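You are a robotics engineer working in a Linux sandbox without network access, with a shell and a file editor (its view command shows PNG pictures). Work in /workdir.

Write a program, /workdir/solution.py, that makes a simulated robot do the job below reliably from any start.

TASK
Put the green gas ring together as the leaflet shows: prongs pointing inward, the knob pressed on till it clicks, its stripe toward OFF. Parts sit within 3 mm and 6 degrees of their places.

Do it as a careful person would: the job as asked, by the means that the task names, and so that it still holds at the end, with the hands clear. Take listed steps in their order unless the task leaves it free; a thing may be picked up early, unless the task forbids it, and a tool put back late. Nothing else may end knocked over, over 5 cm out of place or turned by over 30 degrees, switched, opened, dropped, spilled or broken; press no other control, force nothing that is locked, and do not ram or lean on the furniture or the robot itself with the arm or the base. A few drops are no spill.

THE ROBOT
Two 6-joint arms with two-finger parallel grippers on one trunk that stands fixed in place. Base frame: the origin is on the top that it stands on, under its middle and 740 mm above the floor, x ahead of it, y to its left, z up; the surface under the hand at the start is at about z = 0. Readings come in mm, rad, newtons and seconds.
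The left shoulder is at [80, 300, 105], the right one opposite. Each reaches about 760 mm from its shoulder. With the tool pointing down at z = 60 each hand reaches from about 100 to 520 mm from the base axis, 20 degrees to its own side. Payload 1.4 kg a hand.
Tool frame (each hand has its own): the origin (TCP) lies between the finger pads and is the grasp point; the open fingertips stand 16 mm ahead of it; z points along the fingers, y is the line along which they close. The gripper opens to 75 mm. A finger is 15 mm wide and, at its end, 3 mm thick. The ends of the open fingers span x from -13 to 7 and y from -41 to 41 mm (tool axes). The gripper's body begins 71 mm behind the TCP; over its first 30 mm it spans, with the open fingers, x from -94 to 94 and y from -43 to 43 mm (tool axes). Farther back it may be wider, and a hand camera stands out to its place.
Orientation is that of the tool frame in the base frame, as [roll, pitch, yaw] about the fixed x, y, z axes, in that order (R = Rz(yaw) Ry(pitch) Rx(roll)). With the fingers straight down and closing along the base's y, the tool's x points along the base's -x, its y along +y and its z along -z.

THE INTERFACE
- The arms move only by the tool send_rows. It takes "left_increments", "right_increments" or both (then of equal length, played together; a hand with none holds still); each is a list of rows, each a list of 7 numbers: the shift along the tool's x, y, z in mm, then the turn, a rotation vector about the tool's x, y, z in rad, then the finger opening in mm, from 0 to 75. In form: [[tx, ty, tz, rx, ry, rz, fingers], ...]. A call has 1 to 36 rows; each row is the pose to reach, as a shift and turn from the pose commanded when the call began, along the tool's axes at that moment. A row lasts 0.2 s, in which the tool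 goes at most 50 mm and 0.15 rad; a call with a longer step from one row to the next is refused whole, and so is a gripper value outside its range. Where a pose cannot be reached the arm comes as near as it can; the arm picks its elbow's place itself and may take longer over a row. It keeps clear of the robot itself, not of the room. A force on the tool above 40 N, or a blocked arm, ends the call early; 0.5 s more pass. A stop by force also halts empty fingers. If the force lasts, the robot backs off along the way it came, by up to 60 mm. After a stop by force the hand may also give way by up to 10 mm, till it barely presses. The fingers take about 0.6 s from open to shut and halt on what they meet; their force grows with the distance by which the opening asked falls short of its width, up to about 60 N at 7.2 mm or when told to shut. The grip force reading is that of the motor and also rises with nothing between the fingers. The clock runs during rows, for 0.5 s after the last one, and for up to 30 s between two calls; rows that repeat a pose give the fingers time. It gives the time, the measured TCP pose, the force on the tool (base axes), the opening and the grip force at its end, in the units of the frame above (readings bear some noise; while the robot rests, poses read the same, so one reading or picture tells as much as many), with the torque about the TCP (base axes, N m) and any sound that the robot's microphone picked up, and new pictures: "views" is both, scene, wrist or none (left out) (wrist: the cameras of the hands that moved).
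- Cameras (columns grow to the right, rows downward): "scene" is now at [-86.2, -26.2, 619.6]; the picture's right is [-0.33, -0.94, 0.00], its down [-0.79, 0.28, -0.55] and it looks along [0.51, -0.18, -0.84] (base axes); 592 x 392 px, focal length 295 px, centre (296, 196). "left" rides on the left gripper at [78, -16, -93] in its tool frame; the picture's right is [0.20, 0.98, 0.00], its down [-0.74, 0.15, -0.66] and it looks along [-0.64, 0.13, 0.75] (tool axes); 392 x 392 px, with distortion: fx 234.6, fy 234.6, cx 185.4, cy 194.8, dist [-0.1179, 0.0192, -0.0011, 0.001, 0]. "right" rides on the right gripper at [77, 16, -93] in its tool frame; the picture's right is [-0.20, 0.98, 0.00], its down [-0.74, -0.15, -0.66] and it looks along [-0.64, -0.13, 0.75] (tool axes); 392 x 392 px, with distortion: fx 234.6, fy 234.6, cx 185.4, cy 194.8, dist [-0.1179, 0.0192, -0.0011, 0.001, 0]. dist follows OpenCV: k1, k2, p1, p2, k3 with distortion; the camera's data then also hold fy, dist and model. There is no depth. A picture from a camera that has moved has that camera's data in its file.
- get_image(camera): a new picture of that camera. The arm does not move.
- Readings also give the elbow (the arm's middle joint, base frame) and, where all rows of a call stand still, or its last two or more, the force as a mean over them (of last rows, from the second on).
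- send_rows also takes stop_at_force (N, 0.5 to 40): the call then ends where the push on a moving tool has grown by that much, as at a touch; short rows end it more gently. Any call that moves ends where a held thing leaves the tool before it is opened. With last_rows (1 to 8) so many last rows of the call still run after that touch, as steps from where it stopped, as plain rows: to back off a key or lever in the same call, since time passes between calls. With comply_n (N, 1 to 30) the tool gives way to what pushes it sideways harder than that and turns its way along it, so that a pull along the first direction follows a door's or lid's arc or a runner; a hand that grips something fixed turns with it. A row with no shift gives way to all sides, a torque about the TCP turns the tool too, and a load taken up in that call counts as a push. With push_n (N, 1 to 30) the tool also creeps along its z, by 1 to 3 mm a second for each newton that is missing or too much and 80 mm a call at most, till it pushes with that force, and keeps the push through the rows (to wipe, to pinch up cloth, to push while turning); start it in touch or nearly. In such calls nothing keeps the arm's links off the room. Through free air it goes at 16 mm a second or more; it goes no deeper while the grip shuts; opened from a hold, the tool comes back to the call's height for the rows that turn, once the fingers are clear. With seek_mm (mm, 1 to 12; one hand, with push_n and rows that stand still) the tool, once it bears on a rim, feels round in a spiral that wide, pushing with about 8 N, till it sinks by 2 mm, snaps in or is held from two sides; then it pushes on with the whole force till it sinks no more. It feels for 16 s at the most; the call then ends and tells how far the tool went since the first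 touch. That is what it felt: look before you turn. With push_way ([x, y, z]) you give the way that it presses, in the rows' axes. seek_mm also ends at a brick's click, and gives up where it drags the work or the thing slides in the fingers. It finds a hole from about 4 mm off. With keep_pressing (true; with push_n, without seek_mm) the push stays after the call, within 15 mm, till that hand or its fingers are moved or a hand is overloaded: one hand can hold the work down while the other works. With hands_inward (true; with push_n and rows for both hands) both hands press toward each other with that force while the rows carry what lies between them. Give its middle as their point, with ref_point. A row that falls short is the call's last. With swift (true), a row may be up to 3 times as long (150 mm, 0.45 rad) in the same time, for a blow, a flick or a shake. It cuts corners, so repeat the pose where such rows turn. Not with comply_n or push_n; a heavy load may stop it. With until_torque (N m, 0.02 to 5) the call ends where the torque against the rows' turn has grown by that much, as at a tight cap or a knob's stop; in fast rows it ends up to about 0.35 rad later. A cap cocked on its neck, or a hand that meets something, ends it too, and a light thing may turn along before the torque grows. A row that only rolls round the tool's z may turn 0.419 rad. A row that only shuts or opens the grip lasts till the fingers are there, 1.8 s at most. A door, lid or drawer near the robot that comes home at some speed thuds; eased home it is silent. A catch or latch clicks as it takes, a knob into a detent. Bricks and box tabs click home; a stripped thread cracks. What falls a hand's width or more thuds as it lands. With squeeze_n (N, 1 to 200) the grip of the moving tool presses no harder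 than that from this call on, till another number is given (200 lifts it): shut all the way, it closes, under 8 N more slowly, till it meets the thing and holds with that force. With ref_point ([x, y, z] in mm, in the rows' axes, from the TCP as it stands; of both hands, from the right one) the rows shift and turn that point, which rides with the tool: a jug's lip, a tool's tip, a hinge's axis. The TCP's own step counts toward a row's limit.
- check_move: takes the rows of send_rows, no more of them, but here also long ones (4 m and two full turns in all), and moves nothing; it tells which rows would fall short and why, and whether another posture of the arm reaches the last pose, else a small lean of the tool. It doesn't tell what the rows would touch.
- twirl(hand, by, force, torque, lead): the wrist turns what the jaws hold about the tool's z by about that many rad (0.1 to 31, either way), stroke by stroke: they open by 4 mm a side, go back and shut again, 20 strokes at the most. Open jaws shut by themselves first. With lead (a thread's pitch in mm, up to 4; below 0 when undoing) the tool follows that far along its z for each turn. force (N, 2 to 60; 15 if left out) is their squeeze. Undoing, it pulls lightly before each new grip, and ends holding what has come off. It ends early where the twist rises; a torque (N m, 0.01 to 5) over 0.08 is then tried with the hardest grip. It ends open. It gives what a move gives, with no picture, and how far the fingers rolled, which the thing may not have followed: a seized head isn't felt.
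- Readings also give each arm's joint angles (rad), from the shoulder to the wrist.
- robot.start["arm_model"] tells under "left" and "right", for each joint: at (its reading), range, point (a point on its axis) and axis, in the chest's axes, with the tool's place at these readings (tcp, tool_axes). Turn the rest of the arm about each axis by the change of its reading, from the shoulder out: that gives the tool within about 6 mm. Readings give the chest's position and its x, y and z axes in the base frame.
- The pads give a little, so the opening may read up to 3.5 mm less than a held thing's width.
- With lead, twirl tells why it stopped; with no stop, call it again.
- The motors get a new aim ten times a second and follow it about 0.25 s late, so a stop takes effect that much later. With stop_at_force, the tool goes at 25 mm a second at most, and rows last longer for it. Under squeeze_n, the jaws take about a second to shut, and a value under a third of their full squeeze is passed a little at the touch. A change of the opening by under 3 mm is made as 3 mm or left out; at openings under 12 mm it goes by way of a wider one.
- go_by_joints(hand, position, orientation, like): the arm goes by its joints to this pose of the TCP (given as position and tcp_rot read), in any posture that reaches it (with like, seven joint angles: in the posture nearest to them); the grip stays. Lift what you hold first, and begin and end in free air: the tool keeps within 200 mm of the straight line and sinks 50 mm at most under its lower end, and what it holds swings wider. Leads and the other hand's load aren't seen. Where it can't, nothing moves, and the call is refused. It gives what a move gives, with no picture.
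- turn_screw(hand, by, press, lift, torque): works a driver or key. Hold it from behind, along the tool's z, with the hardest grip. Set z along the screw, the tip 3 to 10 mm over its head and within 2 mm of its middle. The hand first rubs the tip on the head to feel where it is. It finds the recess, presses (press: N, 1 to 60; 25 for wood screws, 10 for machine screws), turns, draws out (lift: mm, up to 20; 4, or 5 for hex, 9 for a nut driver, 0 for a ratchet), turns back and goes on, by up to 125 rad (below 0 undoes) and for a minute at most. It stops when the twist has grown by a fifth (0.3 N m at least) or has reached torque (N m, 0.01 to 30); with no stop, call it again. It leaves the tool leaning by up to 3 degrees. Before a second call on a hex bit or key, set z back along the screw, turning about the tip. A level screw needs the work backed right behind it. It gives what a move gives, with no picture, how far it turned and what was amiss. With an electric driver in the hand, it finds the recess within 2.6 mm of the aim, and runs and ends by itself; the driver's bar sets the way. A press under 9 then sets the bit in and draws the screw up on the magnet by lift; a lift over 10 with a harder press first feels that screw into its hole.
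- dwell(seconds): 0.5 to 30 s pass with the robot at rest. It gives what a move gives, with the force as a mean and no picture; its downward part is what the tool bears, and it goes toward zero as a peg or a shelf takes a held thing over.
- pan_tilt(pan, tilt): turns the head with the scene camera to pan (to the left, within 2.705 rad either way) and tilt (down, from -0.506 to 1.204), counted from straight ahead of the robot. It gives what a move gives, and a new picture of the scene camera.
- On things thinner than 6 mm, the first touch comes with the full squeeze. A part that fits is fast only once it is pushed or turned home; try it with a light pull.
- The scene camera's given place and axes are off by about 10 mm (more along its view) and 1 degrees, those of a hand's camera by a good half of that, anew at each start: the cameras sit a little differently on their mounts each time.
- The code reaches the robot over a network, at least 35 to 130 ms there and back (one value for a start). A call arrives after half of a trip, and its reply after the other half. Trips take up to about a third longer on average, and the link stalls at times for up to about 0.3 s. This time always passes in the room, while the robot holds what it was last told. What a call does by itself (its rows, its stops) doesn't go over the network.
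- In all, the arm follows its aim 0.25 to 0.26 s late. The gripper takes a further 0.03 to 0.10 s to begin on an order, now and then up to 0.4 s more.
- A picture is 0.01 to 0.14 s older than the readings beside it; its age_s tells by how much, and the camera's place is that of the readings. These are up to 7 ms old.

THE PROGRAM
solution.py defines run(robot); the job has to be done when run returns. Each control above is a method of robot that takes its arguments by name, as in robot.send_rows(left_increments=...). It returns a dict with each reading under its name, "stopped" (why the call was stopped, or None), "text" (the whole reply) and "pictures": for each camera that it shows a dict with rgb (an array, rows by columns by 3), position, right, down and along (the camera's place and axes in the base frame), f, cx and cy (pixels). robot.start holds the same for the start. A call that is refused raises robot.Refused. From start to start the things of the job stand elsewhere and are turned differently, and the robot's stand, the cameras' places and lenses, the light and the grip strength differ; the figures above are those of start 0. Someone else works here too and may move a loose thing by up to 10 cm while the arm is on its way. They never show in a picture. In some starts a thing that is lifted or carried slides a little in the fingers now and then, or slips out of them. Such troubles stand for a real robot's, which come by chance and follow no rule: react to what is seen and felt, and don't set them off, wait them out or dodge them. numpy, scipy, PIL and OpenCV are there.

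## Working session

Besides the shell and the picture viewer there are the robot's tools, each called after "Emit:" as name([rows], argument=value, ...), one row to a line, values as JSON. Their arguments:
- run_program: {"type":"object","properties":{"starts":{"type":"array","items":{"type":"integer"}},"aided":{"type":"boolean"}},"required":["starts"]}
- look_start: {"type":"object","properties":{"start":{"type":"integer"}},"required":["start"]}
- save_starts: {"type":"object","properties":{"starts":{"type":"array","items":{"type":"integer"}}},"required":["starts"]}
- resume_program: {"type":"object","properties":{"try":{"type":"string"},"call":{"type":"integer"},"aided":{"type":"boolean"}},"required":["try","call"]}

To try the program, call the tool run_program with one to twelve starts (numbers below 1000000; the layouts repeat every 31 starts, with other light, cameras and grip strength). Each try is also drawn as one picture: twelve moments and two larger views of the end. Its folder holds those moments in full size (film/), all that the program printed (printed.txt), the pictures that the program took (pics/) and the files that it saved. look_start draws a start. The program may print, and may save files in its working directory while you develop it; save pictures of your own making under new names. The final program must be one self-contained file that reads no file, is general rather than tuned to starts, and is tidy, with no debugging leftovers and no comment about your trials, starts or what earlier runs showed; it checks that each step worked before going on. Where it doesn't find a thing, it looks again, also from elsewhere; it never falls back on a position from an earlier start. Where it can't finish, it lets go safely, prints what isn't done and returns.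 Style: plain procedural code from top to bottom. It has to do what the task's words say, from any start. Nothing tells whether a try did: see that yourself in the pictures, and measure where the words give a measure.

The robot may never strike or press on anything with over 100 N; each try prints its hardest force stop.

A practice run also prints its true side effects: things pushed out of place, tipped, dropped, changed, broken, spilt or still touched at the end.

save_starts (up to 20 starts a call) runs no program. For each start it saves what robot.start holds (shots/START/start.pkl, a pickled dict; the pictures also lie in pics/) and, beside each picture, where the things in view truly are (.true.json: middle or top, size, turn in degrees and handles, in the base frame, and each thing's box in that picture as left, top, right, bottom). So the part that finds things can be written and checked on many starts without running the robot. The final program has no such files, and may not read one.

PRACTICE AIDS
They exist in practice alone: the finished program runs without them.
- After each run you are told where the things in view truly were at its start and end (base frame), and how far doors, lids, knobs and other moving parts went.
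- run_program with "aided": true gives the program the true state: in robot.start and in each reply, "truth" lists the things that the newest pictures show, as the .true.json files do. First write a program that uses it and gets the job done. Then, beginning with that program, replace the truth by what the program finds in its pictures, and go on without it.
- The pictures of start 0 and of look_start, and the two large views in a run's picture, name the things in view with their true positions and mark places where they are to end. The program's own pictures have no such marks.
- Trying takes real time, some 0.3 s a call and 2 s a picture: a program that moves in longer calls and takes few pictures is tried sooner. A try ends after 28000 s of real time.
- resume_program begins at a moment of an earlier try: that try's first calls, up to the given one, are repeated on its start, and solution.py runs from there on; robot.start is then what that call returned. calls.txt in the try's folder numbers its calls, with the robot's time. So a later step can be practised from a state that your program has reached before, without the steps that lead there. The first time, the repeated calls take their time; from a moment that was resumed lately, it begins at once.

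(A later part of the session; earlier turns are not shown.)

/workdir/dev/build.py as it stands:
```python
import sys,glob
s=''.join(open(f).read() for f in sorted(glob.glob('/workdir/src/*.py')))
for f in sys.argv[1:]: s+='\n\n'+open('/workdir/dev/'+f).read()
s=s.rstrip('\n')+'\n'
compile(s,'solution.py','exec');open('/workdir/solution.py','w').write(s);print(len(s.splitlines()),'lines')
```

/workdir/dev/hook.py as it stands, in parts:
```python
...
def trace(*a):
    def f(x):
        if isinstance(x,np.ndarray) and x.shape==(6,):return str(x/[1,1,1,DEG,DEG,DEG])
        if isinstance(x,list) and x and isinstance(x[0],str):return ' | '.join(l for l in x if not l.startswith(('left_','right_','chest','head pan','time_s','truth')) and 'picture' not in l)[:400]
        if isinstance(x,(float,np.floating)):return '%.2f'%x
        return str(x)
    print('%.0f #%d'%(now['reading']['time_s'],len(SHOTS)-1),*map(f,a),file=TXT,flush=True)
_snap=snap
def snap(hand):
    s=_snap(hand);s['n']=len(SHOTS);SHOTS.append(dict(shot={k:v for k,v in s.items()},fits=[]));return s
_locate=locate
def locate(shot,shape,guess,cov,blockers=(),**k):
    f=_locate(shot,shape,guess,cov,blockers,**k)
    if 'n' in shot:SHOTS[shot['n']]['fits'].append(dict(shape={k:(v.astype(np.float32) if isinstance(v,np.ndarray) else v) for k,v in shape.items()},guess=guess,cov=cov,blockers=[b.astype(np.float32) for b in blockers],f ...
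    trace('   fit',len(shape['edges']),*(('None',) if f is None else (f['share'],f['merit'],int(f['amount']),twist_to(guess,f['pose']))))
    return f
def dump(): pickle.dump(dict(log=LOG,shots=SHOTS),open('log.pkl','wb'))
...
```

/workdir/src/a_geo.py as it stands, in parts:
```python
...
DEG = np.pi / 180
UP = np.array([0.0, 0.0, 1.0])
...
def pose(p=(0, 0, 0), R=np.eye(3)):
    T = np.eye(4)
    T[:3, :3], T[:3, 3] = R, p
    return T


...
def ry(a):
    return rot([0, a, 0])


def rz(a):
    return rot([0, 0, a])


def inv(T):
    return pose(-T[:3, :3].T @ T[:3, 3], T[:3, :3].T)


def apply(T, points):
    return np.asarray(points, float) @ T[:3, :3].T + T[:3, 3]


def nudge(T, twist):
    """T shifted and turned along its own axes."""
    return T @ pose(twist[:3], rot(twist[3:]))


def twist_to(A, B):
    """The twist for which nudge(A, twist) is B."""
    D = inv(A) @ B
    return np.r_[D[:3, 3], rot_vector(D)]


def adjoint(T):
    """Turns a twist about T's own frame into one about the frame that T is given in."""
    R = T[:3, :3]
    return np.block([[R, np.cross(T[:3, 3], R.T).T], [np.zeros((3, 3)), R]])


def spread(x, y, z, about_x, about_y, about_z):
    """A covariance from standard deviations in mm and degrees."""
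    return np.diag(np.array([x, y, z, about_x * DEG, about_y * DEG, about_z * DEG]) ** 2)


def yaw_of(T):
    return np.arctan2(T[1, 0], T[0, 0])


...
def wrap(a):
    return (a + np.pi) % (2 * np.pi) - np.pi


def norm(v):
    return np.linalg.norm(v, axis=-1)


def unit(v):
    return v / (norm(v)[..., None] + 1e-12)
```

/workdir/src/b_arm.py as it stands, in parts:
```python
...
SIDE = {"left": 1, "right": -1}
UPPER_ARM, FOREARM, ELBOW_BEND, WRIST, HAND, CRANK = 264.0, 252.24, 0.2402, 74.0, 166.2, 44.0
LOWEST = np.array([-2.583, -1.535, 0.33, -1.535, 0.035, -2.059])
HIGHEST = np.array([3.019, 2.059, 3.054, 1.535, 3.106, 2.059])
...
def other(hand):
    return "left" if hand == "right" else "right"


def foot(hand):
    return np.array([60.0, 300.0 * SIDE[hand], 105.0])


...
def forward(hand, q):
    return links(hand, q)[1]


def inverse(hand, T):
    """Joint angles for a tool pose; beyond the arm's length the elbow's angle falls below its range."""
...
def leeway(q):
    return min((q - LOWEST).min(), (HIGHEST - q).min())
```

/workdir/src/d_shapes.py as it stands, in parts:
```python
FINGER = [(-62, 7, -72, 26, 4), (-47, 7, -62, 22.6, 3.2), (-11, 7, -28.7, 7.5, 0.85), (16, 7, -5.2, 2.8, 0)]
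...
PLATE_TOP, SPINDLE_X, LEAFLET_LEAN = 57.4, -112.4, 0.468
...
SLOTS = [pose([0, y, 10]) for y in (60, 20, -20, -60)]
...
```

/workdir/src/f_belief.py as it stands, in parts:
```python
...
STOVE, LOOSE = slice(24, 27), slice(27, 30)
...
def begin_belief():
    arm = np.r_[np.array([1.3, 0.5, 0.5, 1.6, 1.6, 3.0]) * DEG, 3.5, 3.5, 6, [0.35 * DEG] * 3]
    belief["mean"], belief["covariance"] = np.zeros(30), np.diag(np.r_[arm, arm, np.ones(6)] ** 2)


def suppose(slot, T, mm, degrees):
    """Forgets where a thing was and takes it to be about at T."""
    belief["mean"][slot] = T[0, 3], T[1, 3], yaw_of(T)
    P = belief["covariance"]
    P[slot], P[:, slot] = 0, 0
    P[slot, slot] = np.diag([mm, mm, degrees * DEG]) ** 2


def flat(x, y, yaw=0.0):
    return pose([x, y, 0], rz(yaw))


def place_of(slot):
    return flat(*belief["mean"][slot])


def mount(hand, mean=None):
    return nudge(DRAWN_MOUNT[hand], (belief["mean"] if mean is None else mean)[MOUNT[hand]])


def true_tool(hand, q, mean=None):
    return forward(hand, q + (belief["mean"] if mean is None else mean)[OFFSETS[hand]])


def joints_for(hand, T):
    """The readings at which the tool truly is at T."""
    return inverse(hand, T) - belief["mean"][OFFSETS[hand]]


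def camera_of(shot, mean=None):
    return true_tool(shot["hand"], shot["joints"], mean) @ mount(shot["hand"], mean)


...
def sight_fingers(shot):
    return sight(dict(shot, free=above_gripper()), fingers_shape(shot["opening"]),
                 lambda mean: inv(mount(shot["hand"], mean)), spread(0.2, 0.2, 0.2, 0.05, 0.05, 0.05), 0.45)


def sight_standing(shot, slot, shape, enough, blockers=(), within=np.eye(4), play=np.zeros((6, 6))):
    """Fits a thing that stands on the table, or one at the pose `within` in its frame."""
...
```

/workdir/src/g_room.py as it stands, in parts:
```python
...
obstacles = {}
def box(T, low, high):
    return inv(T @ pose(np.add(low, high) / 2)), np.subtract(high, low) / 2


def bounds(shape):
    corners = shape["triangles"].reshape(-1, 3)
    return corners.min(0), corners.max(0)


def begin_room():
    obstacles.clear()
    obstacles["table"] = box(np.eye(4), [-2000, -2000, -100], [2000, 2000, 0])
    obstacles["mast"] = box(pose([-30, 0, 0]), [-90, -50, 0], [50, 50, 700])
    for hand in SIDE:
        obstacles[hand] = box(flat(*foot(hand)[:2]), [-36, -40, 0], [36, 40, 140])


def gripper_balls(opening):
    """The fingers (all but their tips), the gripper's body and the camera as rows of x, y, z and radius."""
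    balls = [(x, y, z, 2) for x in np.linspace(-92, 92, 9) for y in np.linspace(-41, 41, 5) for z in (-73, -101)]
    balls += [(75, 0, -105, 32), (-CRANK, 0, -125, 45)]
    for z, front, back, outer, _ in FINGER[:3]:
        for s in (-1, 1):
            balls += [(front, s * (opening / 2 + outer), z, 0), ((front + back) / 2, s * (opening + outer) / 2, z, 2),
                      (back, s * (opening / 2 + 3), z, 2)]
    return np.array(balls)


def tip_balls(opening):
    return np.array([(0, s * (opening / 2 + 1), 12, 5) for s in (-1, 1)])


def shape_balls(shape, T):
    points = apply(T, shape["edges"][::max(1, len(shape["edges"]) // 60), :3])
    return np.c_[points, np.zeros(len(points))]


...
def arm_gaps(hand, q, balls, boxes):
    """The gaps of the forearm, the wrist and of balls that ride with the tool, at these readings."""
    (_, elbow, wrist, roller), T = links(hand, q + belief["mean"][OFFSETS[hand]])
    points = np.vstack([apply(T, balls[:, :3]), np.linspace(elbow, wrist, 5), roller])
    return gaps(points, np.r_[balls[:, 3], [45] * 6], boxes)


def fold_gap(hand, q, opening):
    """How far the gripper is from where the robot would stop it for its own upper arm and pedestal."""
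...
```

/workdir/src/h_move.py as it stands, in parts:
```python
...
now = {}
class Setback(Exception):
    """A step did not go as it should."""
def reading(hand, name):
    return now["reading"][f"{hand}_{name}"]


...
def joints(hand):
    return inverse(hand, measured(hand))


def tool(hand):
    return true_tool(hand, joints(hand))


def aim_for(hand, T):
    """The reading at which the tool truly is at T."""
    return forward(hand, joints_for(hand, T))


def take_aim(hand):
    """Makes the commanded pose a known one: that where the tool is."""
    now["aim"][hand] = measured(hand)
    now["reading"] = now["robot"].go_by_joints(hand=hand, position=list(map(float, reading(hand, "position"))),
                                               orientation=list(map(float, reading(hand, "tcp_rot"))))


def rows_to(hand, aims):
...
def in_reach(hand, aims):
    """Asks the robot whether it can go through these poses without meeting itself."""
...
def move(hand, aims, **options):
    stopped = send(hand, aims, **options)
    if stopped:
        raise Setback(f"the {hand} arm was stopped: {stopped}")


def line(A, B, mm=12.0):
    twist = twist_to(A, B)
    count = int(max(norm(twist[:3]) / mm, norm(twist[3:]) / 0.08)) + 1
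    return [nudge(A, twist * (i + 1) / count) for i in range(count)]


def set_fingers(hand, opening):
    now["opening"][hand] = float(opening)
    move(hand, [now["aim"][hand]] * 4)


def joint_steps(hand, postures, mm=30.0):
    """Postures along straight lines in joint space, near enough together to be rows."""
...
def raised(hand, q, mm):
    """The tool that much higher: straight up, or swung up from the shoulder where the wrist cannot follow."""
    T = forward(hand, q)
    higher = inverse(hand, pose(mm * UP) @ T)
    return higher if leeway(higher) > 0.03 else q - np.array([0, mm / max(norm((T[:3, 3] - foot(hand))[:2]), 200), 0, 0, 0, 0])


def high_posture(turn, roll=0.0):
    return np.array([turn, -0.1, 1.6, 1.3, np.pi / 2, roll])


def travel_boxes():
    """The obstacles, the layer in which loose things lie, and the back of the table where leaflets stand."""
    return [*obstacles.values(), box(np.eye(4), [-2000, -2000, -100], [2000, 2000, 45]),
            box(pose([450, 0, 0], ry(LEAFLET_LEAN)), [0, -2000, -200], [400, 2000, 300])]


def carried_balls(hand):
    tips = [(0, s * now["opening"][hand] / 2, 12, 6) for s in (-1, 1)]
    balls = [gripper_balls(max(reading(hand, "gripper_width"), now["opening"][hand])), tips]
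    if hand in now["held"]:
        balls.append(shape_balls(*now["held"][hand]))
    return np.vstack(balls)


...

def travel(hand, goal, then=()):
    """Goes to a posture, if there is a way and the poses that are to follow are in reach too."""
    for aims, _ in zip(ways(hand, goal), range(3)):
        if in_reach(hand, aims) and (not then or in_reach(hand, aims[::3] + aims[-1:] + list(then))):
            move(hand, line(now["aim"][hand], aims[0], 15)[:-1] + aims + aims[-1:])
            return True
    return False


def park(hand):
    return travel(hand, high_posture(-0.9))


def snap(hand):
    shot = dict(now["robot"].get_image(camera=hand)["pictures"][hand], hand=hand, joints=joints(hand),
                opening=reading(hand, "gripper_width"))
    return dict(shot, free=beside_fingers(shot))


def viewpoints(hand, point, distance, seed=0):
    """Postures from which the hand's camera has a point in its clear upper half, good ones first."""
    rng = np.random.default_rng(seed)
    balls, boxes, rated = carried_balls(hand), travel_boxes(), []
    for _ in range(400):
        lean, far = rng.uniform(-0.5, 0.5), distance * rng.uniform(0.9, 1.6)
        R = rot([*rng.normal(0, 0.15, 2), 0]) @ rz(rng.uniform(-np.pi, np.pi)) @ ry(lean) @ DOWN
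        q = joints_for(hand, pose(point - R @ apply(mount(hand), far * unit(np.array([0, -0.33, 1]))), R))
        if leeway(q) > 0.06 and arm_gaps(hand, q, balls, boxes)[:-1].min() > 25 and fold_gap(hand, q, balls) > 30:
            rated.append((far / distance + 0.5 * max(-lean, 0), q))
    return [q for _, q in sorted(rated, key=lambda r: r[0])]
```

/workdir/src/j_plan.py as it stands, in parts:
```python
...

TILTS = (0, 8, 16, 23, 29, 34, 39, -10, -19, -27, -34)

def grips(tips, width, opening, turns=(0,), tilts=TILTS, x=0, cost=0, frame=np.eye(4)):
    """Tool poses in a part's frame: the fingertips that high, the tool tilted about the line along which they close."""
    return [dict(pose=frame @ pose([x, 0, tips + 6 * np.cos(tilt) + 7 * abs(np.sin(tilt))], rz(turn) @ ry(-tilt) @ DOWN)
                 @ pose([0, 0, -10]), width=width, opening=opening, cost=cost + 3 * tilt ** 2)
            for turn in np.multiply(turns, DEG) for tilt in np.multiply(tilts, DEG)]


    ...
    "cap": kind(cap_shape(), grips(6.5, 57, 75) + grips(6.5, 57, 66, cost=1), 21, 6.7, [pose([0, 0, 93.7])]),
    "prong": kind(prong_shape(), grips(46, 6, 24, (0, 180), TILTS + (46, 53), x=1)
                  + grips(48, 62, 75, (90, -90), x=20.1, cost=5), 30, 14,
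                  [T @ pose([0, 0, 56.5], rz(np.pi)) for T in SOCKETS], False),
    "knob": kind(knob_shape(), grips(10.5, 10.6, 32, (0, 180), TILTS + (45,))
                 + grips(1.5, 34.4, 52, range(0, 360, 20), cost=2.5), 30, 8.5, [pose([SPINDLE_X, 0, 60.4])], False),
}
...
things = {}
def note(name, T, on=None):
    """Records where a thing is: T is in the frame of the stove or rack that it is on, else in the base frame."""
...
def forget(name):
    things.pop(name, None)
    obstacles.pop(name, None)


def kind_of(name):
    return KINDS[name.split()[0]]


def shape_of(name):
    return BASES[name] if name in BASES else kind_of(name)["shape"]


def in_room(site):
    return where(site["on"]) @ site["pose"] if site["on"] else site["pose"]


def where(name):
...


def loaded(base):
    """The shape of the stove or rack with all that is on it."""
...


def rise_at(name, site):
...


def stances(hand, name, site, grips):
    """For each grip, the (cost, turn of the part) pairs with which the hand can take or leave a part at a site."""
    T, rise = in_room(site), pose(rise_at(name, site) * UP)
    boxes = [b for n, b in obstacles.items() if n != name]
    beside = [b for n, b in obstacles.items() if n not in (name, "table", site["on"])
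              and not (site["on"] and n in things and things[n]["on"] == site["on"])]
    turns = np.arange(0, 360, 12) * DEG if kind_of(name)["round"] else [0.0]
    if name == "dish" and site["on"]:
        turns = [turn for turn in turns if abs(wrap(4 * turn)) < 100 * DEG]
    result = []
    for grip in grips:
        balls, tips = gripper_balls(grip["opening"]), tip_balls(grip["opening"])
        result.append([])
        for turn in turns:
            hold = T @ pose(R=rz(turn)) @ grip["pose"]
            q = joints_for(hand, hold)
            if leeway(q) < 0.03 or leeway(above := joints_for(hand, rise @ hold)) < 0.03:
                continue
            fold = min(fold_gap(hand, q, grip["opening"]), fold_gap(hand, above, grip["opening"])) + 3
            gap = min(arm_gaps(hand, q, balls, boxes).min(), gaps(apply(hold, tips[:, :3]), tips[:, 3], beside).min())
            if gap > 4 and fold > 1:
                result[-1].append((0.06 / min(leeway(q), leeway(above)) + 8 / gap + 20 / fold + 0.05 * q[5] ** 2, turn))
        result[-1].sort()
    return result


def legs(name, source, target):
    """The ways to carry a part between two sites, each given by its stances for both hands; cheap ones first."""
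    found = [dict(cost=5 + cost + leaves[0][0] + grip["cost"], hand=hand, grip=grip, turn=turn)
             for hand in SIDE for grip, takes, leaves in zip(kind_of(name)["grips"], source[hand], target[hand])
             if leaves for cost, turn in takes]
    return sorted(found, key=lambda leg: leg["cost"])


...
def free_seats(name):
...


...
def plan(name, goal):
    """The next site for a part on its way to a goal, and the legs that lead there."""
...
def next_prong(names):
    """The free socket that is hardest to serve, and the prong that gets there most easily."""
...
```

View /workdir/v/a.png

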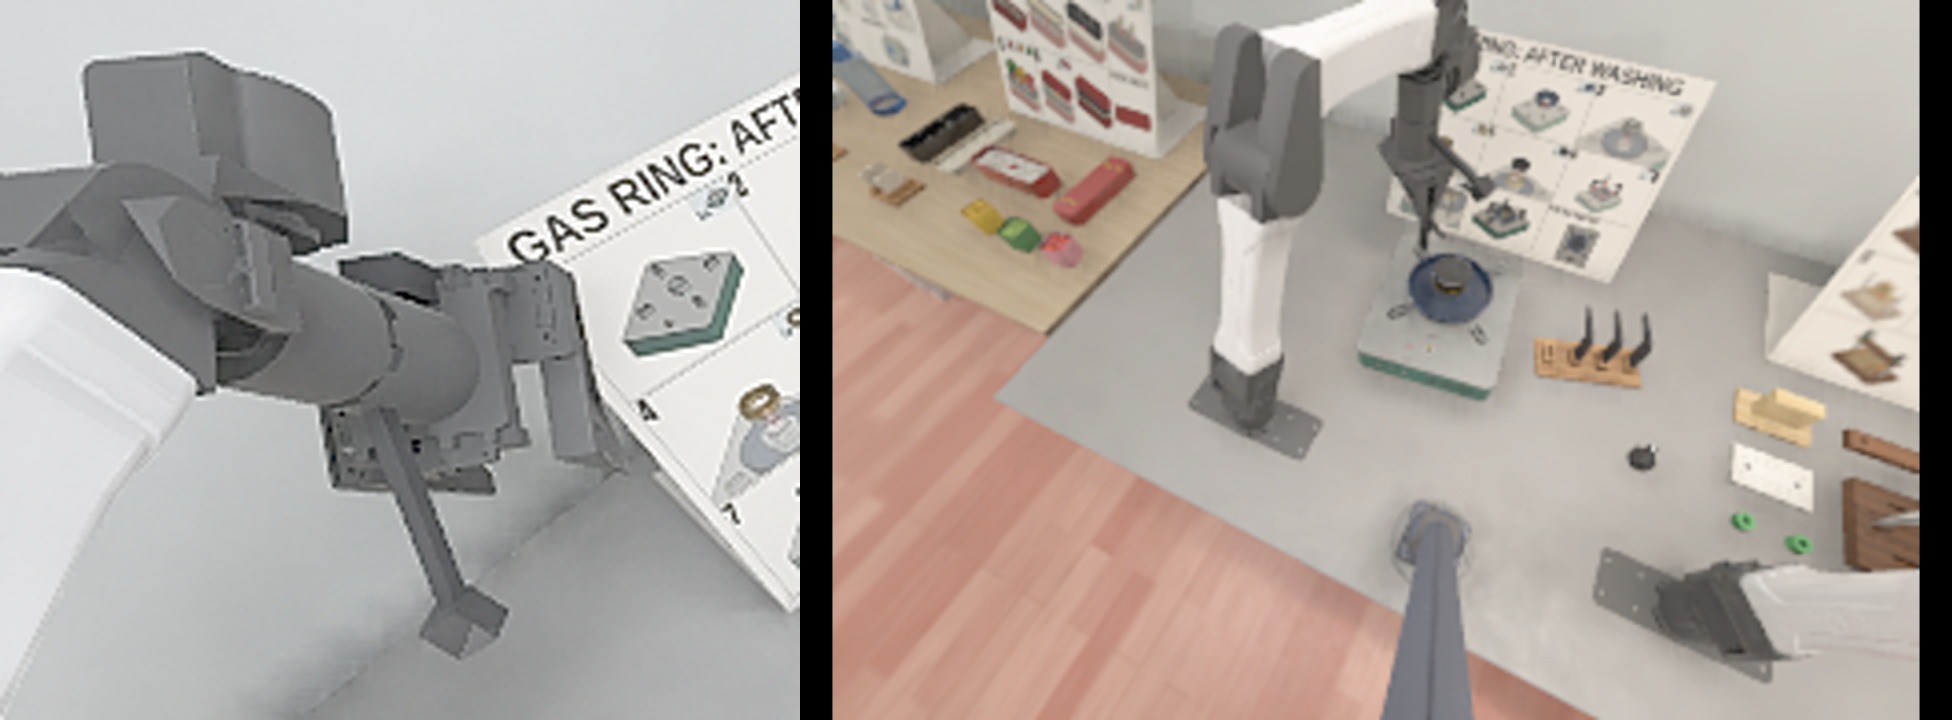

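```bash
cd /workdir; python3 - <<'E'
p='src/g_room.py';s=open(p).read()
a=s.index('def gripper_balls');b=s.index('    for z, front, back, outer, _ in FINGER[:3]')
s=s[:a]+'''def gripper_balls(hand, opening):
    """The gripper's body, the camera on its stalk and the fingers but for their tips, as rows of x, y, z and radius."""
    balls = [(x, y, z, 2) for x in np.linspace(-92, 10, 5) for y in np.linspace(-43, 43, 5) for z in (-73, -101)]
    balls += [(85, -18 * SIDE[hand], -103, 22), (45, -12 * SIDE[hand], -130, 20), (-CRANK, 0, -125, 45)]
'''+s[b:]
open(p,'w').write(s)

p='src/j_plan.py';s=open(p).read()
s=s.replace('gripper_balls(grip["opening"])','gripper_balls(hand, grip["opening"])')
s=s.replace('''grips(10.5, 10.6, 32, (0, 180), TILTS + (45,))
                 + grips(1.5, 34.4, 52, range(0, 360, 20), cost=2.5)''','''grips(11, 10.6, 32, (0, 180)) + grips(14, 10.6, 32, (0, 180), (45, 49))
                 + grips(1.5, 34.4, 52, range(0, 360, 20), TILTS + (44,), cost=2.5)''')
s=s.replace('grips(48, 62, 75, (90, -90), x=20.1, cost=5)','grips(50, 62, 75, (90, -90), x=20.1, cost=END_COST)').replace('TILTS = (0','END_COST = 5\nTILTS = (0')
s=s.replace('''hand=hand, grip=grip, turn=turn)''','''hand=hand, grip=grip, turn=turn, last_turn=leaves[0][1])''')
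open(p,'w').write(s)

p='src/h_move.py';s=open(p).read()
a=s.index('def carried_balls');b=s.index('def travel(')
s=s[:a]+'''def span(hand):
    return max(reading(hand, "gripper_width"), now["opening"][hand])


def carried_balls(hand):
    balls = [gripper_balls(hand, span(hand)), tip_balls(span(hand))]
    if hand in now["held"]:
        balls.append(shape_balls(now["held"][hand]["shape"], now["held"][hand]["pose"]))
    return np.vstack(balls)


def ways(hand, goal):
    """Ways to a posture that keep 20 mm from everything, or gain that gap as they leave their ends; short ones first."""
    start, balls, boxes = inverse(hand, now["aim"][hand]), carried_balls(hand), travel_boxes()

    def detours(q):
        return [[], [raised(hand, q, 40)], [raised(hand, q, 90)], [raised(hand, q, 40), high_posture(q[0], q[5])],
                [raised(hand, q, 40), high_posture(0.6 * q[0], q[5])], [raised(hand, q, 60), high_posture(q[0])]]

    candidates = [[start, *out, *back[::-1], goal] for out in detours(start) for back in detours(goal)]
    for postures in sorted(candidates, key=lambda c: (np.abs(np.diff(c, axis=0)) @ [1, 1, 1, 0.5, 0.5, 0.3]).sum()):
        if any(leeway(q) < 0.01 for q in postures[1:]):
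            continue
        steps = joint_steps(hand, postures)
        aims = [forward(hand, q) for q in steps]
        gone = np.r_[0, np.cumsum(norm(np.diff([T[:3, 3] for T in aims], axis=0)))][:, None]
        found = np.array([np.r_[arm_gaps(hand, q, balls, boxes), fold_gap(hand, q, span(hand)) + 20] for q in steps])
        if (found + 2 > np.minimum(20, np.minimum(found[0] + 0.15 * gone, found[-1] + 0.15 * (gone[-1] - gone)))).all():
            yield aims[1:]


def can_stand(hand, *poses):
    """Asks the robot whether the tool could come down through these poses."""
    postures = [joints_for(hand, T) for T in poses]
    start = inverse(hand, now["aim"][hand])
    steps = joint_steps(hand, [start, high_posture(start[0], start[5]), high_posture(postures[0][0], postures[0][5]), *postures])
    return in_reach(hand, [forward(hand, q) for q in steps])


'''+s[b:]
s=s.replace('fold_gap(hand, q, balls) > 30','fold_gap(hand, q, span(hand)) > 10')
open(p,'w').write(s)
E
cat > src/k_hand.py <<'E'
# ---------------------------------------------------------------------------
# Taking a part and putting it down, by what the hand's camera shows
# ---------------------------------------------------------------------------

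SHIVER = np.array([0.6, 1.3, -1.3, 1.1, 1.1, 1.1]) * DEG


def settle(hand, T, mm=0.8, point=(0, 0, 0)):
    """Brings a point of the tool to its place at T. A dying shiver undoes the joints' friction; their sag is aimed off."""
    goal = joints_for(hand, T)
    for _ in range(4):
        q = np.clip(goal + now["sag"][hand], LOWEST, HIGHEST)
        shiver = SHIVER * np.minimum(1, np.minimum(q - LOWEST, HIGHEST - q) / np.abs(SHIVER))
        shiver *= np.clip(fold_gap(hand, q, span(hand)) / 15, 0.4, 1)
        aims = [forward(hand, q + a * (-1) ** i * shiver) for i, a in enumerate(np.r_[np.linspace(0.9, 0.1, 14), 0, 0])]
        move(hand, line(now["aim"][hand], aims[-1]) + aims)
        now["sag"][hand] = np.clip(now["sag"][hand] + 0.5 * (goal - joints(hand)), -1.2 * DEG, 1.2 * DEG)
        miss = apply(T, point) - apply(tool(hand), point)
        trace("     settle", miss, now["sag"][hand] / DEG * [1, 1, 1, DEG, DEG, DEG], leeway(q))
        if norm(miss * [1, 1, 0.4]) < mm:
            break


def slide(hand, shift, mm=4.0):
    """Shifts the tool in a straight line from where it is aimed."""
    T = true_tool(hand, inverse(hand, now["aim"][hand]))
    aims = [aim_for(hand, U) for U in line(T, pose(shift) @ T, mm)]
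    move(hand, aims + aims[-1:])


def held_triangles(hand):
    held = now["held"].get(hand)
    return [apply(inv(mount(hand)) @ held["pose"], held["shape"]["triangles"])] if held else []


def see_base(shot, base):
    """Where the stove or the rack is, as this picture shows it."""
    if base == "rack":
        suppose(LOOSE, where("rack"), 6, 2.5)
    fit = sight_standing(shot, STOVE if base == "stove" else LOOSE, loaded(base), 0.35, held_triangles(shot["hand"]))
    if fit is None:
        raise Setback(f"lost sight of the {base}")
    note(base, place_of(STOVE if base == "stove" else LOOSE))
    return camera_of(shot) @ fit["pose"]


def see_thing(shot, name, mm):
    """Where a part is, as this picture shows it, if it is within about mm of where it was."""
    site = things[name]
    if site["on"]:
        return see_base(shot, site["on"]) @ site["pose"]
    suppose(LOOSE, site["pose"], mm, 0.1 if kind_of(name)["round"] else min(2 * mm, 15))
    fit = sight_standing(shot, LOOSE, shape_of(name), 0.42)
    if fit is None:
        raise Setback(f"lost sight of the {name}")
    note(name, place_of(LOOSE))
    return camera_of(shot) @ fit["pose"]


def feel_held(hand):
    held = now["held"][hand]
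    if abs(reading(hand, "gripper_width") + 1 - held["grip"]["width"]) > 3:
        raise Setback(f"the {held['name']} is not between the fingers")


def see_held(shot):
    """Updates where the part sits in the hand. It counts as having slid only if that explains the picture much better."""
    hand = shot["hand"]
    feel_held(hand)
    held = now["held"][hand]
    guess, A = inv(mount(hand)) @ held["taken"], adjoint(inv(held["taken"]))
    mm = 0.4 if held["grip"]["width"] == PRONG_THICKNESS else 1.2
    firm = locate(shot, held["shape"], guess, A @ spread(mm, 0.7, mm, 0.7, mm, 0.7) @ A.T)
    slid = locate(shot, held["shape"], guess, A @ spread(4, 0.7, 5, 1.5, 6, 1.5) @ A.T)
    trace("   held", held["name"], *[f["share"] if f else None for f in (firm, slid)])
    if slid and slid["merit"] > max(0.45, firm["share"] + 0.12 if firm else 0):
        trace("SLID", held["name"], twist_to(held["taken"], mount(hand) @ slid["pose"]))
        held["taken"] = held["pose"] = mount(hand) @ slid["pose"]
    elif firm and firm["merit"] > 0.35:
        held["pose"] = mount(hand) @ firm["pose"]


def approach(name, site, choices):
    """Goes to look at a part from above the first of these legs' grips that the robot finds in reach."""
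    for leg in choices[:60]:
        hand, grip = leg["hand"], leg["grip"]
        park(other(hand))
        set_fingers(hand, grip["opening"])
        hold, leave = (in_room(s) @ pose(R=rz(turn)) @ grip["pose"]
                       for s, turn in ((things[name], leg["turn"]), (site, leg["last_turn"])))
        near = pose(rise_at(name, things[name]) * UP) @ hold
        inward = pose(4 * unit((foot(hand) - hold[:3, 3]) * [1, 1, 0]) - 2 * UP)
        if (can_stand(hand, pose(rise_at(name, site) * UP) @ leave, leave)
                and travel(hand, raised(hand, joints_for(hand, near), 35), [aim_for(hand, T) for T in (near, inward @ hold)])):
            return leg
    raise Setback(f"no way to take the {name}")


def take(name, leg):
    hand, grip = leg["hand"], pose(R=rz(leg["turn"])) @ leg["grip"]["pose"]
    rise = rise_at(name, things[name]) * UP
    T = where(name)
    for _ in range(4):
        settle(hand, pose(rise) @ T @ grip, 0.8)
        T = see_thing(snap(hand), name, 3)
        miss = twist_to(pose(rise) @ T @ grip, tool(hand))
        if norm(miss[:2]) < 1.2 and norm(miss[3:]) < 1.2 * DEG:
            break
    for _ in range(3):
        shift = (T @ grip)[:3, 3] - tool(hand)[:3, 3]
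        if abs(shift[2]) > 0.6:
            slide(hand, shift * [0, 0, 1])
    T = see_thing(snap(hand), name, 1.5)
    off = twist_to(tool(hand), T @ grip)
    trace("grip", name, off)
    set_fingers(hand, 0)
    inside = nudge(np.eye(4), off * [1, 0, 1, 0, 1, name == "knob" and leg["grip"]["width"] > 20]) @ inv(grip)
    now["held"][hand] = dict(name=name, shape=shape_of(name), grip=leg["grip"], pose=inside, taken=inside)
    feel_held(hand)
    forget(name)
    slide(hand, rise + 3 * UP)
    see_held(snap(hand))


def carry(hand, site):
    """Brings the held part over a site and gives its place there, turned as suits the arm."""
    held = now["held"][hand]
    name, grip = held["name"], dict(held["grip"], pose=inv(held["pose"]))
    for _, turn in stances(hand, name, site, [grip], 0)[0][:8]:
        seat = site["pose"] @ pose(R=rz(turn))
        hold = in_room(dict(site, pose=seat)) @ grip["pose"]
        near = pose(rise_at(name, site) * UP) @ hold
        if travel(hand, raised(hand, joints_for(hand, near), 25), [aim_for(hand, T) for T in (near, hold)]):
            return dict(site, pose=seat)
    raise Setback(f"no way to carry the {name}")


def see_miss(hand, site):
    """The site's pose and how far the held part is from it, as a new picture shows them."""
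    shot = snap(hand)
    see_held(shot)
    seat = see_base(shot, site["on"]) @ site["pose"] if site["on"] else site["pose"]
    return seat, twist_to(seat, tool(hand) @ now["held"][hand]["pose"])


def line_up(hand, site):
    """Holds the part just over its place."""
    held = now["held"][hand]
    low = (kind_of(held["name"])["entry"] if site["on"] else 3) + 4.5
    for _ in range(7):
        seat, miss = see_miss(hand, site)
        trace("align", held["name"], miss)
        if low - 3.5 < miss[2] < low + 3 and norm(miss[:2]) < 0.7 and norm(miss[3:5]) < 0.9 * DEG:
            break
        if miss[2] > low + 22 or norm(miss[:2]) > 5:
            settle(hand, pose((low + 12) * UP) @ seat @ inv(held["pose"]), 3, held["pose"][:3, 3])
        else:
            settle(hand, pose(low * UP) @ seat @ inv(held["pose"]), 0.6, held["pose"][:3, 3])


def press(hand, force, **options):
    """Lowers the tool till it pushes straight down with that force."""
    T = tool(hand)
    way = twist_to(aim_for(hand, T), aim_for(hand, pose(-UP) @ T))[:3]
    now["reading"] = now["robot"].send_rows(**rows_to(hand, [now["aim"][hand]] * (3 if options else 12)), push_n=force,
                                            push_way=list(map(float, way)), **options)
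    trace("press", now["reading"]["text"].split("\n"))
    take_aim(hand)


def let_go(hand, site):
    held = now["held"].pop(hand)
    set_fingers(hand, min(held["grip"]["opening"], held["grip"]["width"] + (14 if held["grip"]["width"] < 60 else 7)))
    note(held["name"], site["pose"], site["on"])
    slide(hand, (kind_of(held["name"])["clear"] + 2) * UP)


def put(hand, site):
    name = now["held"][hand]["name"]
    site, entry = carry(hand, site), kind_of(name)["entry"]
    for _ in range(4):
        line_up(hand, site)
        if site["on"]:
            press(hand, 28 if name == "knob" else 6, seek_mm=3)
        else:
            press(hand, 2)
        _, miss = see_miss(hand, site)
        trace("after", name, miss)
        if not site["on"] or (miss[2] < 0.45 * entry + 0.5 and norm(miss[:2]) < 3 and norm(miss[3:5]) < 5 * DEG):
            return let_go(hand, site)
        slide(hand, (entry + 8 - miss[2]) * UP)
    raise Setback(f"the {name} does not go into its place")


E
python3 - <<'E'
p='/workdir/src/j_plan.py';s=open(p).read()
s=s.replace('def stances(hand, name, site, grips):','def stances(hand, name, site, grips, caution=1.0):')
s=s.replace('''if leeway(q) < 0.03 or leeway(above := joints_for(hand, rise @ hold)) < 0.03:''','''if leeway(q) < least or leeway(above := joints_for(hand, rise @ hold)) < least:''')
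s=s.replace('''fold_gap(hand, above, grip["opening"])) + 3''','''fold_gap(hand, above, grip["opening"])) + 9 - 6 * caution''')
s=s.replace("if gap > 4 and fold > 1:","if gap > 1 + 3 * caution and fold > 1:")
s=s.replace("    result = []\n    for grip in grips:","    result, least = [], 0.005 + 0.035 * caution\n    for grip in grips:")
s=s.replace("grips(46, 6, 24,","grips(46, PRONG_THICKNESS, 24,").replace("END_COST = 5\n","END_COST = 5\nPRONG_THICKNESS = 6\n")
open(p,'w').write(s)
p='/workdir/dev/hook.py';s=open(p).read()
s=s.replace("""    s=_snap(hand);s['n']=len(SHOTS);SHOTS.append(dict(shot={k:v for k,v in s.items()},fits=[]));return s""","""    s=_snap(hand);s['n']=len(SHOTS);h=now['held'].get(hand)
    SHOTS.append(dict(shot={k:v for k,v in s.items()},fits=[],truth=TRUTH[0],tool=tool(hand),held=h and dict(name=h['name'],pose=h['pose']),t=now['reading']['time_s']))
    if h and TRUTH[0]:
        c=apply(tool(hand)@h['pose'],sum(bounds(h['shape']))/2)
        ts=[t for t in TRUTH[0] if h['name'].split()[0] in t['name'].replace('gas ring','')]
        if ts:
            t=min(ts,key=lambda t:norm(c-t['centre']));trace('   true',apply(inv(tool(hand)),t['centre']).round(1),(t['centre']-c).round(1),t.get('tilt'),reading(hand,'gripper_width'))
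    return s
TRUTH=[None]
class Spy:
    def __init__(s,r):s.r=r;s.Refused=r.Refused;s.start=r.start;TRUTH[0]=r.start.get('truth')
    def __getattr__(s,k):
        def f(**kw):
            x=getattr(s.r,k)(**kw)
            if x.get('truth'):TRUTH[0]=x['truth']
            if 'reading' in now and any(w in x['text'] for w in ('sound','heard','click','thud')):trace('SOUND',k,x['text'].split('\\n'),[q for q in x if not q.startswith(('left','right'))])
            return x
        return f""")
open(p,'w').write(s)
E
cat > dev/t2.py <<'E'
NM={'gas ring body':'stove','enamel drip dish':'dish','burner head':'head','brass flame ring':'ring','burner cap':'cap','gas ring knob':'knob','support rack':'rack'}
def looks_free(p,r):return True
def calibrate(h):
    for w in (20,75):
        set_fingers(h,w);sight_fingers(snap(h))
    seen=[]
    for q in viewpoints(h,apply(where('stove'),[-20,0,60]),210):
        if all(abs(q[5]-p[5])>.6 for p in seen) and travel(h,q):
            seen.append(q)
            try:see_base(snap(h),'stove')
            except Setback as e:trace('SETBACK',e)
            if len(seen)==3:break
    park(h)
def true_look(names):
    got={}
    for pan in (-.7,0,.7):
        r=now['robot'].pan_tilt(pan=pan,tilt=1.0)
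        for t in r['truth']:
            n=NM.get(t['name'])
            if n in names:got[n]=t
            if t['name']=='leaflet':got['leaflet',round(t['centre'][1])]=t
    for n,t in got.items():
        if n in names:
            trace('TRUE',n,t['centre'],t['yaw'],t['tilt'])
            if t['tilt']>10 or t['foot_top_z'][0]>3:raise RuntimeError(f'{n} fell {t}')
            note(n,flat(*t['centre'][:2],(t['yaw']+90)*DEG)@pose([8*(n=='stove'),0,0]))
    return got
def run(robot):
    robot=Spy(robot)
    now.update(robot=robot,reading=robot.start,aim={},opening={h:75. for h in SIDE},held={},sag={h:np.zeros(6) for h in SIDE})
    begin_belief();begin_room();things.clear()
    try:
        for h in SIDE: take_aim(h);travel(h,high_posture(0.))
        got=true_look(NM.values())
        for h in SIDE: park(h)
        got.update(true_look(NM.values()))
        suppose(STOVE,where('stove'),3,1)
        obstacles['leaflet']=box(where('stove')@pose([140,0,0],ry(LEAFLET_LEAN)),[0,-210,-50],[100,210,297])
        for n,t in got.items():
            if n[0]=='leaflet':
                T=flat(*t['centre'][:2],(t['yaw']+90)*DEG)@pose([-96,0,0],ry(LEAFLET_LEAN))
                obstacles['leaflet' if abs(apply(inv(where('stove')),T[:3,3])[1])<250 else 'leaflet2']=box(T,[0,-210,-50],[100,210,297])
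        for k in range(4):note(f'prong {k}',SLOTS[k],'rack')
        for h in SIDE: calibrate(h)
        todo=[f'prong {k}' for k in range(4)]
        for n in ['dish','head','ring','cap']+['prong']*4+['knob']:
            if n=='prong':n,goal=next_prong(todo);todo.remove(n)
            else:goal=free_seats(n)[0]
            for it in range(7):
              try:
                if not now['held']:
                    site,lg=plan(n,goal)
                    leg=approach(n,site,lg);h=leg['hand']
                    before=where(n);see_thing(snap(h),n,6)
                    if norm((where(n)-before)[:3,3])>15:continue
                    trace('LEG',n,h,leg['cost'],round(-np.arcsin(leg['grip']['pose'][2,0])/DEG),leg['grip']['width'],'goal' if site is goal else 'relay')
                    take(n,leg)
                put(h,site)
                if site is goal:break
              except Setback as e:
                trace('SETBACK',e);print(e)
                for h2 in SIDE:
                    if h2 in now['held']:
                        snap(h2)
                        try:feel_held(h2)
                        except Setback:del now['held'][h2];set_fingers(h2,60);slide(h2,20*UP)
                if not now['held']:
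                    for h2 in SIDE:park(h2)
                    true_look(['rack','stove']+[n])
                    if n not in things:raise RuntimeError('lost '+n)
            else:raise RuntimeError('gave up '+n)
        for h in SIDE:park(h)
        for t in now['robot'].pan_tilt(pan=float(np.arctan2(where('stove')[1,3],where('stove')[0,3])),tilt=1.0)['truth']:
            if t['name']=='gas ring body':S=flat(*t['centre'][:2],(t['yaw']+90)*DEG)@pose([8,0,0])
        for t in TRUTH[0]:
            if t['name'] in NM or 'prong' in t['name']:trace('END',t['name'],apply(inv(S),t['centre']).round(1),round(wrap((t['yaw']+90)*DEG-yaw_of(S))/DEG),t['tilt'])
    except (Setback,RuntimeError) as e: print('FAIL',str(e)[:150]);trace('FAIL',e)
    finally: dump()
E
cat > dev/tr.sh <<'E'
#!/bin/bash
grep -v -e ' fit ' -e settle -e 'no reach' -e '   held' -e '   true' -e ' TRUE' /workdir/runs/$1/trace.txt | sed 's/[a-z]* joints allow[^|]*|//; s/np.float64//g; s/the [a-z]* tool went since the first touch//' | cut -c1-190
E
python3 dev/build.py hook.py t2.py
```

```text
1310 lines
```

Emit:
run_program(starts=[13,19], aided=true)

```text
start 13: the program ran to its end; ended at 438 s after 224 calls; force stops 0; side effects: gr finger3 is still touched; picture: runs/016_start13/film.png
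truly, at the start (base frame, mm): gas ring body middle [337.0, 111.0, 37.0], turned -84.0 degrees; enamel drip dish middle [382.0, 331.0, 10.0], turned -106.0 degrees; burner head middle [242.0, 337.0, 16.0], turned 88.0 degrees; brass flame ring middle [125.0, 427.0, 7.0], turned 58.0 degrees; burner cap middle [121.0, -52.0, 8.0], turned 27.0 degrees; iron pot prong middle [351.0, -60.0, 44.0], turned -163.0 degrees; iron pot prong middle [362.0, -98.0, 44.0], turned -163.0 degrees; iron pot prong middle [374.0, -137.0, 44.0], turned -163.0 degrees; iron pot prong middle [385.0, -175.0, 44.0], turned -163.0 degrees; gas ring knob middle [227.0, -225.0, 14.0], turned -107.0 degrees; wooden plunger middle [370.0, -385.0, 29.0], turned -90.0 degrees; drain plate middle [275.0, -385.0, 6.0], turned -90.0 degrees; support rack middle [349.0, -123.0, 12.0], turned -73.0 degrees; rubber buffer middle [197.0, -355.0, 8.0], turned 90.0 degrees; leaflet middle [616.0, 85.0, 133.0], turned -90.0 degrees; press bar middle [380.0, -585.0, 7.0], turned -90.0 degrees
truly, at the end (base frame, mm): gas ring body middle [337.0, 111.0, 37.0], turned -84.0 degrees; enamel drip dish middle [345.0, 111.0, 66.0], turned -154.0 degrees; burner head middle [345.0, 111.0, 77.0], turned 38.0 degrees; brass flame ring middle [345.0, 111.0, 93.0], turned 86.0 degrees; burner cap middle [345.0, 111.0, 102.0], turned 84.0 degrees; iron pot prong middle [351.0, -60.0, 44.0], turned -163.0 degrees; iron pot prong middle [362.0, -98.0, 44.0], turned -163.0 degrees; iron pot prong middle [374.0, -137.0, 44.0], turned -163.0 degrees; iron pot prong middle [384.0, -175.0, 68.0], turned -163.0 degrees; gas ring knob middle [227.0, -225.0, 14.0], turned -107.0 degrees; support rack middle [349.0,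 -123.0, 12.0], turned -73.0 degrees; wooden plunger middle [370.0, -385.0, 29.0], turned -90.0 degrees; drain plate middle [275.0, -385.0, 6.0], turned -90.0 degrees; rubber buffer middle [197.0, -355.0, 8.0], turned 90.0 degrees; tomato cup middle [175.0, 765.0, 21.0], turned -76.0 degrees; rubber buffer middle [197.0, -420.0, 8.0], turned 90.0 degrees
no way to carry the prong 3
no way to carry the prong 3
no way to carry the prong 3
no way to carry the prong 3
no way to carry the prong 3
no way to carry the prong 3
no way to carry the prong 3
FAIL gave up prong 3

start 19: the program ran to its end; ended at 1113 s after 464 calls; force stops 0; side effects: gr finger3 is still touched; picture: runs/016_start19/film.png
truly, at the start (base frame, mm): gas ring body middle [312.0, 405.0, 37.0], turned -90.0 degrees; enamel drip dish middle [308.0, 676.0, 10.0], turned 151.0 degrees; burner head middle [122.0, 451.0, 16.0], turned 139.0 degrees; brass flame ring middle [83.0, 656.0, 7.0], turned 61.0 degrees; burner cap middle [395.0, 46.0, 8.0], turned 86.0 degrees; iron pot prong middle [320.0, 245.0, 44.0], turned 158.0 degrees; iron pot prong middle [305.0, 208.0, 44.0], turned 158.0 degrees; iron pot prong middle [290.0, 171.0, 44.0], turned 158.0 degrees; iron pot prong middle [275.0, 134.0, 44.0], turned 158.0 degrees; gas ring knob middle [180.0, 242.0, 14.0], turned 165.0 degrees; press bar middle [380.0, -285.0, 7.0], turned -90.0 degrees; leaflet middle [569.0, -285.0, 133.0], turned -90.0 degrees; tofu press base middle [255.0, -285.0, 67.0], turned -90.0 degrees; support rack middle [279.0, 197.0, 12.0], turned -112.0 degrees; long side board middle [335.0, -452.0, 40.0], turned -180.0 degrees; leaflet middle [606.0, 307.0, 133.0], turned -88.0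 degrees
truly, at the end (base frame, mm): gas ring body middle [312.0, 405.0, 37.0], turned -90.0 degrees; enamel drip dish middle [321.0, 405.0, 66.0], turned 118.0 degrees; burner head middle [321.0, 405.0, 77.0], turned 161.0 degrees; brass flame ring middle [321.0, 405.0, 93.0], turned 6.0 degrees; burner cap middle [322.0, 405.0, 102.0], turned 150.0 degrees; iron pot prong middle [320.0, 245.0, 44.0], turned 158.0 degrees; iron pot prong middle [305.0, 208.0, 44.0], turned 158.0 degrees; iron pot prong middle [290.0, 171.0, 44.0], turned 158.0 degrees; iron pot prong middle [371.0, 453.0, 93.0], turned 46.0 degrees; gas ring knob middle [180.0, 242.0, 14.0], turned 165.0 degrees; long side board middle [335.0, -494.0, 40.0], turned -180.0 degrees; long side board middle [335.0, -452.0, 40.0], turned -180.0 degrees; long board rack middle [335.0, -473.0, 10.0], turned -90.0 degrees; leaflet middle [606.0, 307.0, 133.0], turned -88.0 degrees; support rack middle [279.0, 197.0, 12.0], turned -112.0 degrees; tofu press base middle [255.0, -285.0, 67.0], turned -90.0 degrees
lost sight of the stove
lost sight of the stove
lost sight of the stove
the prong 3 does not go into its place
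the prong 3 does not go into its place
the prong 3 does not go into its place
no way to carry the prong 3
no way to carry the prong 3
no way to carry the prong 3
no way to carry the prong 3
FAIL gave up prong 3
```

```bash
cd /workdir; grep -A14 'LEG prong' runs/016_start13/trace.txt | cut -c1-200; grep 'no reach' runs/016_start13/trace.txt | tail -2; dev/tr.sh 016_start19 | grep -A22 'LEG prong' | head -40; dev/tr.sh 016_start19 | grep -B3 -m1 'lost sight'; dev/tr.sh 016_start19 | grep -e SLID -e after | head -20
```

```text
417 #50 LEG prong 3 right 12.71 23 62 goal
421 #50      settle [1.21 0.58 1.81] [-0.01 -0.09 -0.09 -0.07 -0.01 -0.05] 0.13
425 #50      settle [-1.13 -0.58  0.42] [ 0.01 -0.17 -0.03  0.    0.03 -0.11] 0.13
429 #50      settle [ 0.15 -0.05  0.03] [ 0.01 -0.14 -0.07  0.04  0.05 -0.04] 0.13
429 #51    fit 2984 0.70 0.69 511 [ 0.01 -1.67 -0.82 -0.54  0.09  0.1 ]
433 #52    fit 2984 0.66 0.65 596 [ 0.63 -0.53 -0.75 -0.45  0.17 -0.23]
433 #52 grip prong 3 [-0.21  0.8   0.88  0.75 -0.76 -0.06]
437 #53    true [ 3.6 -5.4 35.5] [-3.4 -7.  -0. ] 1 61.40
437 #53    fit 351 0.56 0.56 214 [-0.75  0.15  0.63 -0.23  0.69  0.1 ]
437 #53    fit 351 0.59 0.58 218 [-0.92 -0.76  1.11 -1.88  0.96 -0.45]
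437 #53    held prong 3 0.56 0.59
437 #53 SETBACK no way to carry the prong 3
437 #54    true [ 3.6 -5.4 35.5] [-3.  -7.2 -0.4] 1 61.40
437 #54 SETBACK no way to carry the prong 3
437 #55    true [ 3.6 -5.4 35.5] [-3.  -7.2 -0.4] 1 61.40
432 #57 LEG prong 3 left 11.91 -10 62 goal
444 #59 grip prong 3 [ 1.15 -0.18 -0.07  0.93 -0.39  0.08]
459 #61 align prong 3 [ 2.99 -6.79 53.51 -2.77  4.43 -0.42]
463 #62 align prong 3 [ 2.3   1.03 29.   -0.05 -0.52 -0.33]
480 #63 align prong 3 [ 0.84  1.81 18.07  2.44 -0.48  0.16]
484 #64 align prong 3 [-0.78 -2.32 18.74 -2.15  0.45 -0.02]
488 #65 align prong 3 [ 0.19  2.19 19.4   1.58 -0.15 -0.17]
497 #66 align prong 3 [-0.86 -2.16 18.95 -1.55  0.25 -0.05]
501 #67 align prong 3 [ 0.35  2.03 18.39  1.49 -0.11 -0.19]
524 #67 press  : [0.3, 0.4, -0.2]
525 #68 after prong 3 [ 0.9   3.81 -0.71  3.23 -0.76 -0.38]
527 #69 align prong 3 [ 1.34  1.39 16.54  1.32 -0.56 -0.47]
536 #70 align prong 3 [ 1.01  1.83 18.3   1.3  -0.23 -0.24]
544 #71 align prong 3 [ 0.23  2.06 19.26  1.44 -0.42  0.13]
560 #72 align prong 3 [-1.13 -6.66 18.81 -4.7   0.79  0.48]
565 #73 align prong 3 [-0.55  5.34 31.97  3.71 -0.01 -0.75]
570 #74 align prong 3 [ 0.73 -5.75 29.27 -4.19  0.04  0.5 ]
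574 #75 align prong 3 [-0.64  5.23 32.04  4.13 -0.12 -0.45]
584 #75 press  : [1.0, -2.2, -13.7] | stopped in row 3 (left hand): it sank and bears again, or is held from two sides; the commanded pose is now the measured one
584 #75 STOP stopped in row 3 (left hand): it sank and bears again, or is held from two sides; the commanded pose is now the measured one  : [1.0, -2.2, -13.7] | stopped in row 3 (left hand)
585 #76 after prong 3 [ 0.35  4.01 -0.44  1.3   0.41  0.11]
587 #77 align prong 3 [ 1.21  1.96 18.16 -0.12  0.38  0.09]
592 #78 align prong 3 [ 0.21  2.17 19.74  1.44  0.16 -0.26]
157 #22 align head [ 1.19  0.08 28.79  0.06 -0.19  0.43]
165 #23 align head [-0.1  -0.39 16.54 -0.    0.24  0.11]
184 #23 press  : [-0.1, 0.1, 0.3]
185 #24 SETBACK lost sight of the stove
83 #13 SLID dish [-2.81 -2.91  4.7   3.14  1.96  0.41]
112 #16 after dish [-1.29 -0.27  2.11 -0.39  1.27  0.22]
285 #40 after head [ 0.23  0.35  1.53  1.44  0.85 -0.49]
346 #48 after ring [-0.28 -1.    0.62 -0.63 -0.33 -0.54]
418 #56 after cap [-0.72  0.25 -1.19  0.11 -0.19  0.12]
525 #68 after prong 3 [ 0.9   3.81 -0.71  3.23 -0.76 -0.38]
585 #76 after prong 3 [ 0.35  4.01 -0.44  1.3   0.41  0.11]
641 #84 after prong 3 [-4.53 11.1  13.09  6.89  4.67 -2.14]
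647 #86 SLID prong 3 [  0.99 -10.82  -0.21  -9.83  -1.02  -1.16]
706 #92 after prong 3 [ 0.02  3.83 -1.37  1.8   0.09 -0.21]
762 #101 after prong 3 [-0.6   3.73 -1.51  1.31  1.05 -0.09]
834 #109 after prong 3 [-0.55  7.47 -1.48  4.07  0.32 -0.13]
883 #117 after prong 3 [-1.08  3.88 -0.68  0.96  0.44 -0.05]
967 #125 SLID prong 3 [ -0.38 -14.88   4.91 -15.56  -0.33  -1.5 ]
967 #125 after prong 3 [ -9.19 -21.61   2.3  -11.57   2.25  -1.49]
1008 #131 SLID prong 3 [ 0.43 -7.03  2.26 -2.18 -0.01 -0.6 ]
1008 #131 after prong 3 [-2.66  1.97  4.88  5.1   1.51  0.14]
1018 #134 SLID prong 3 [ 0.09  0.02 -3.47 -0.08 -0.11 -0.25]
1038 #135 after prong 3 [-3.32  5.61  2.63  4.74  1.84  0.08]
1040 #136 SLID prong 3 [0.09 0.28 0.69 0.19 0.07 0.1 ]
```

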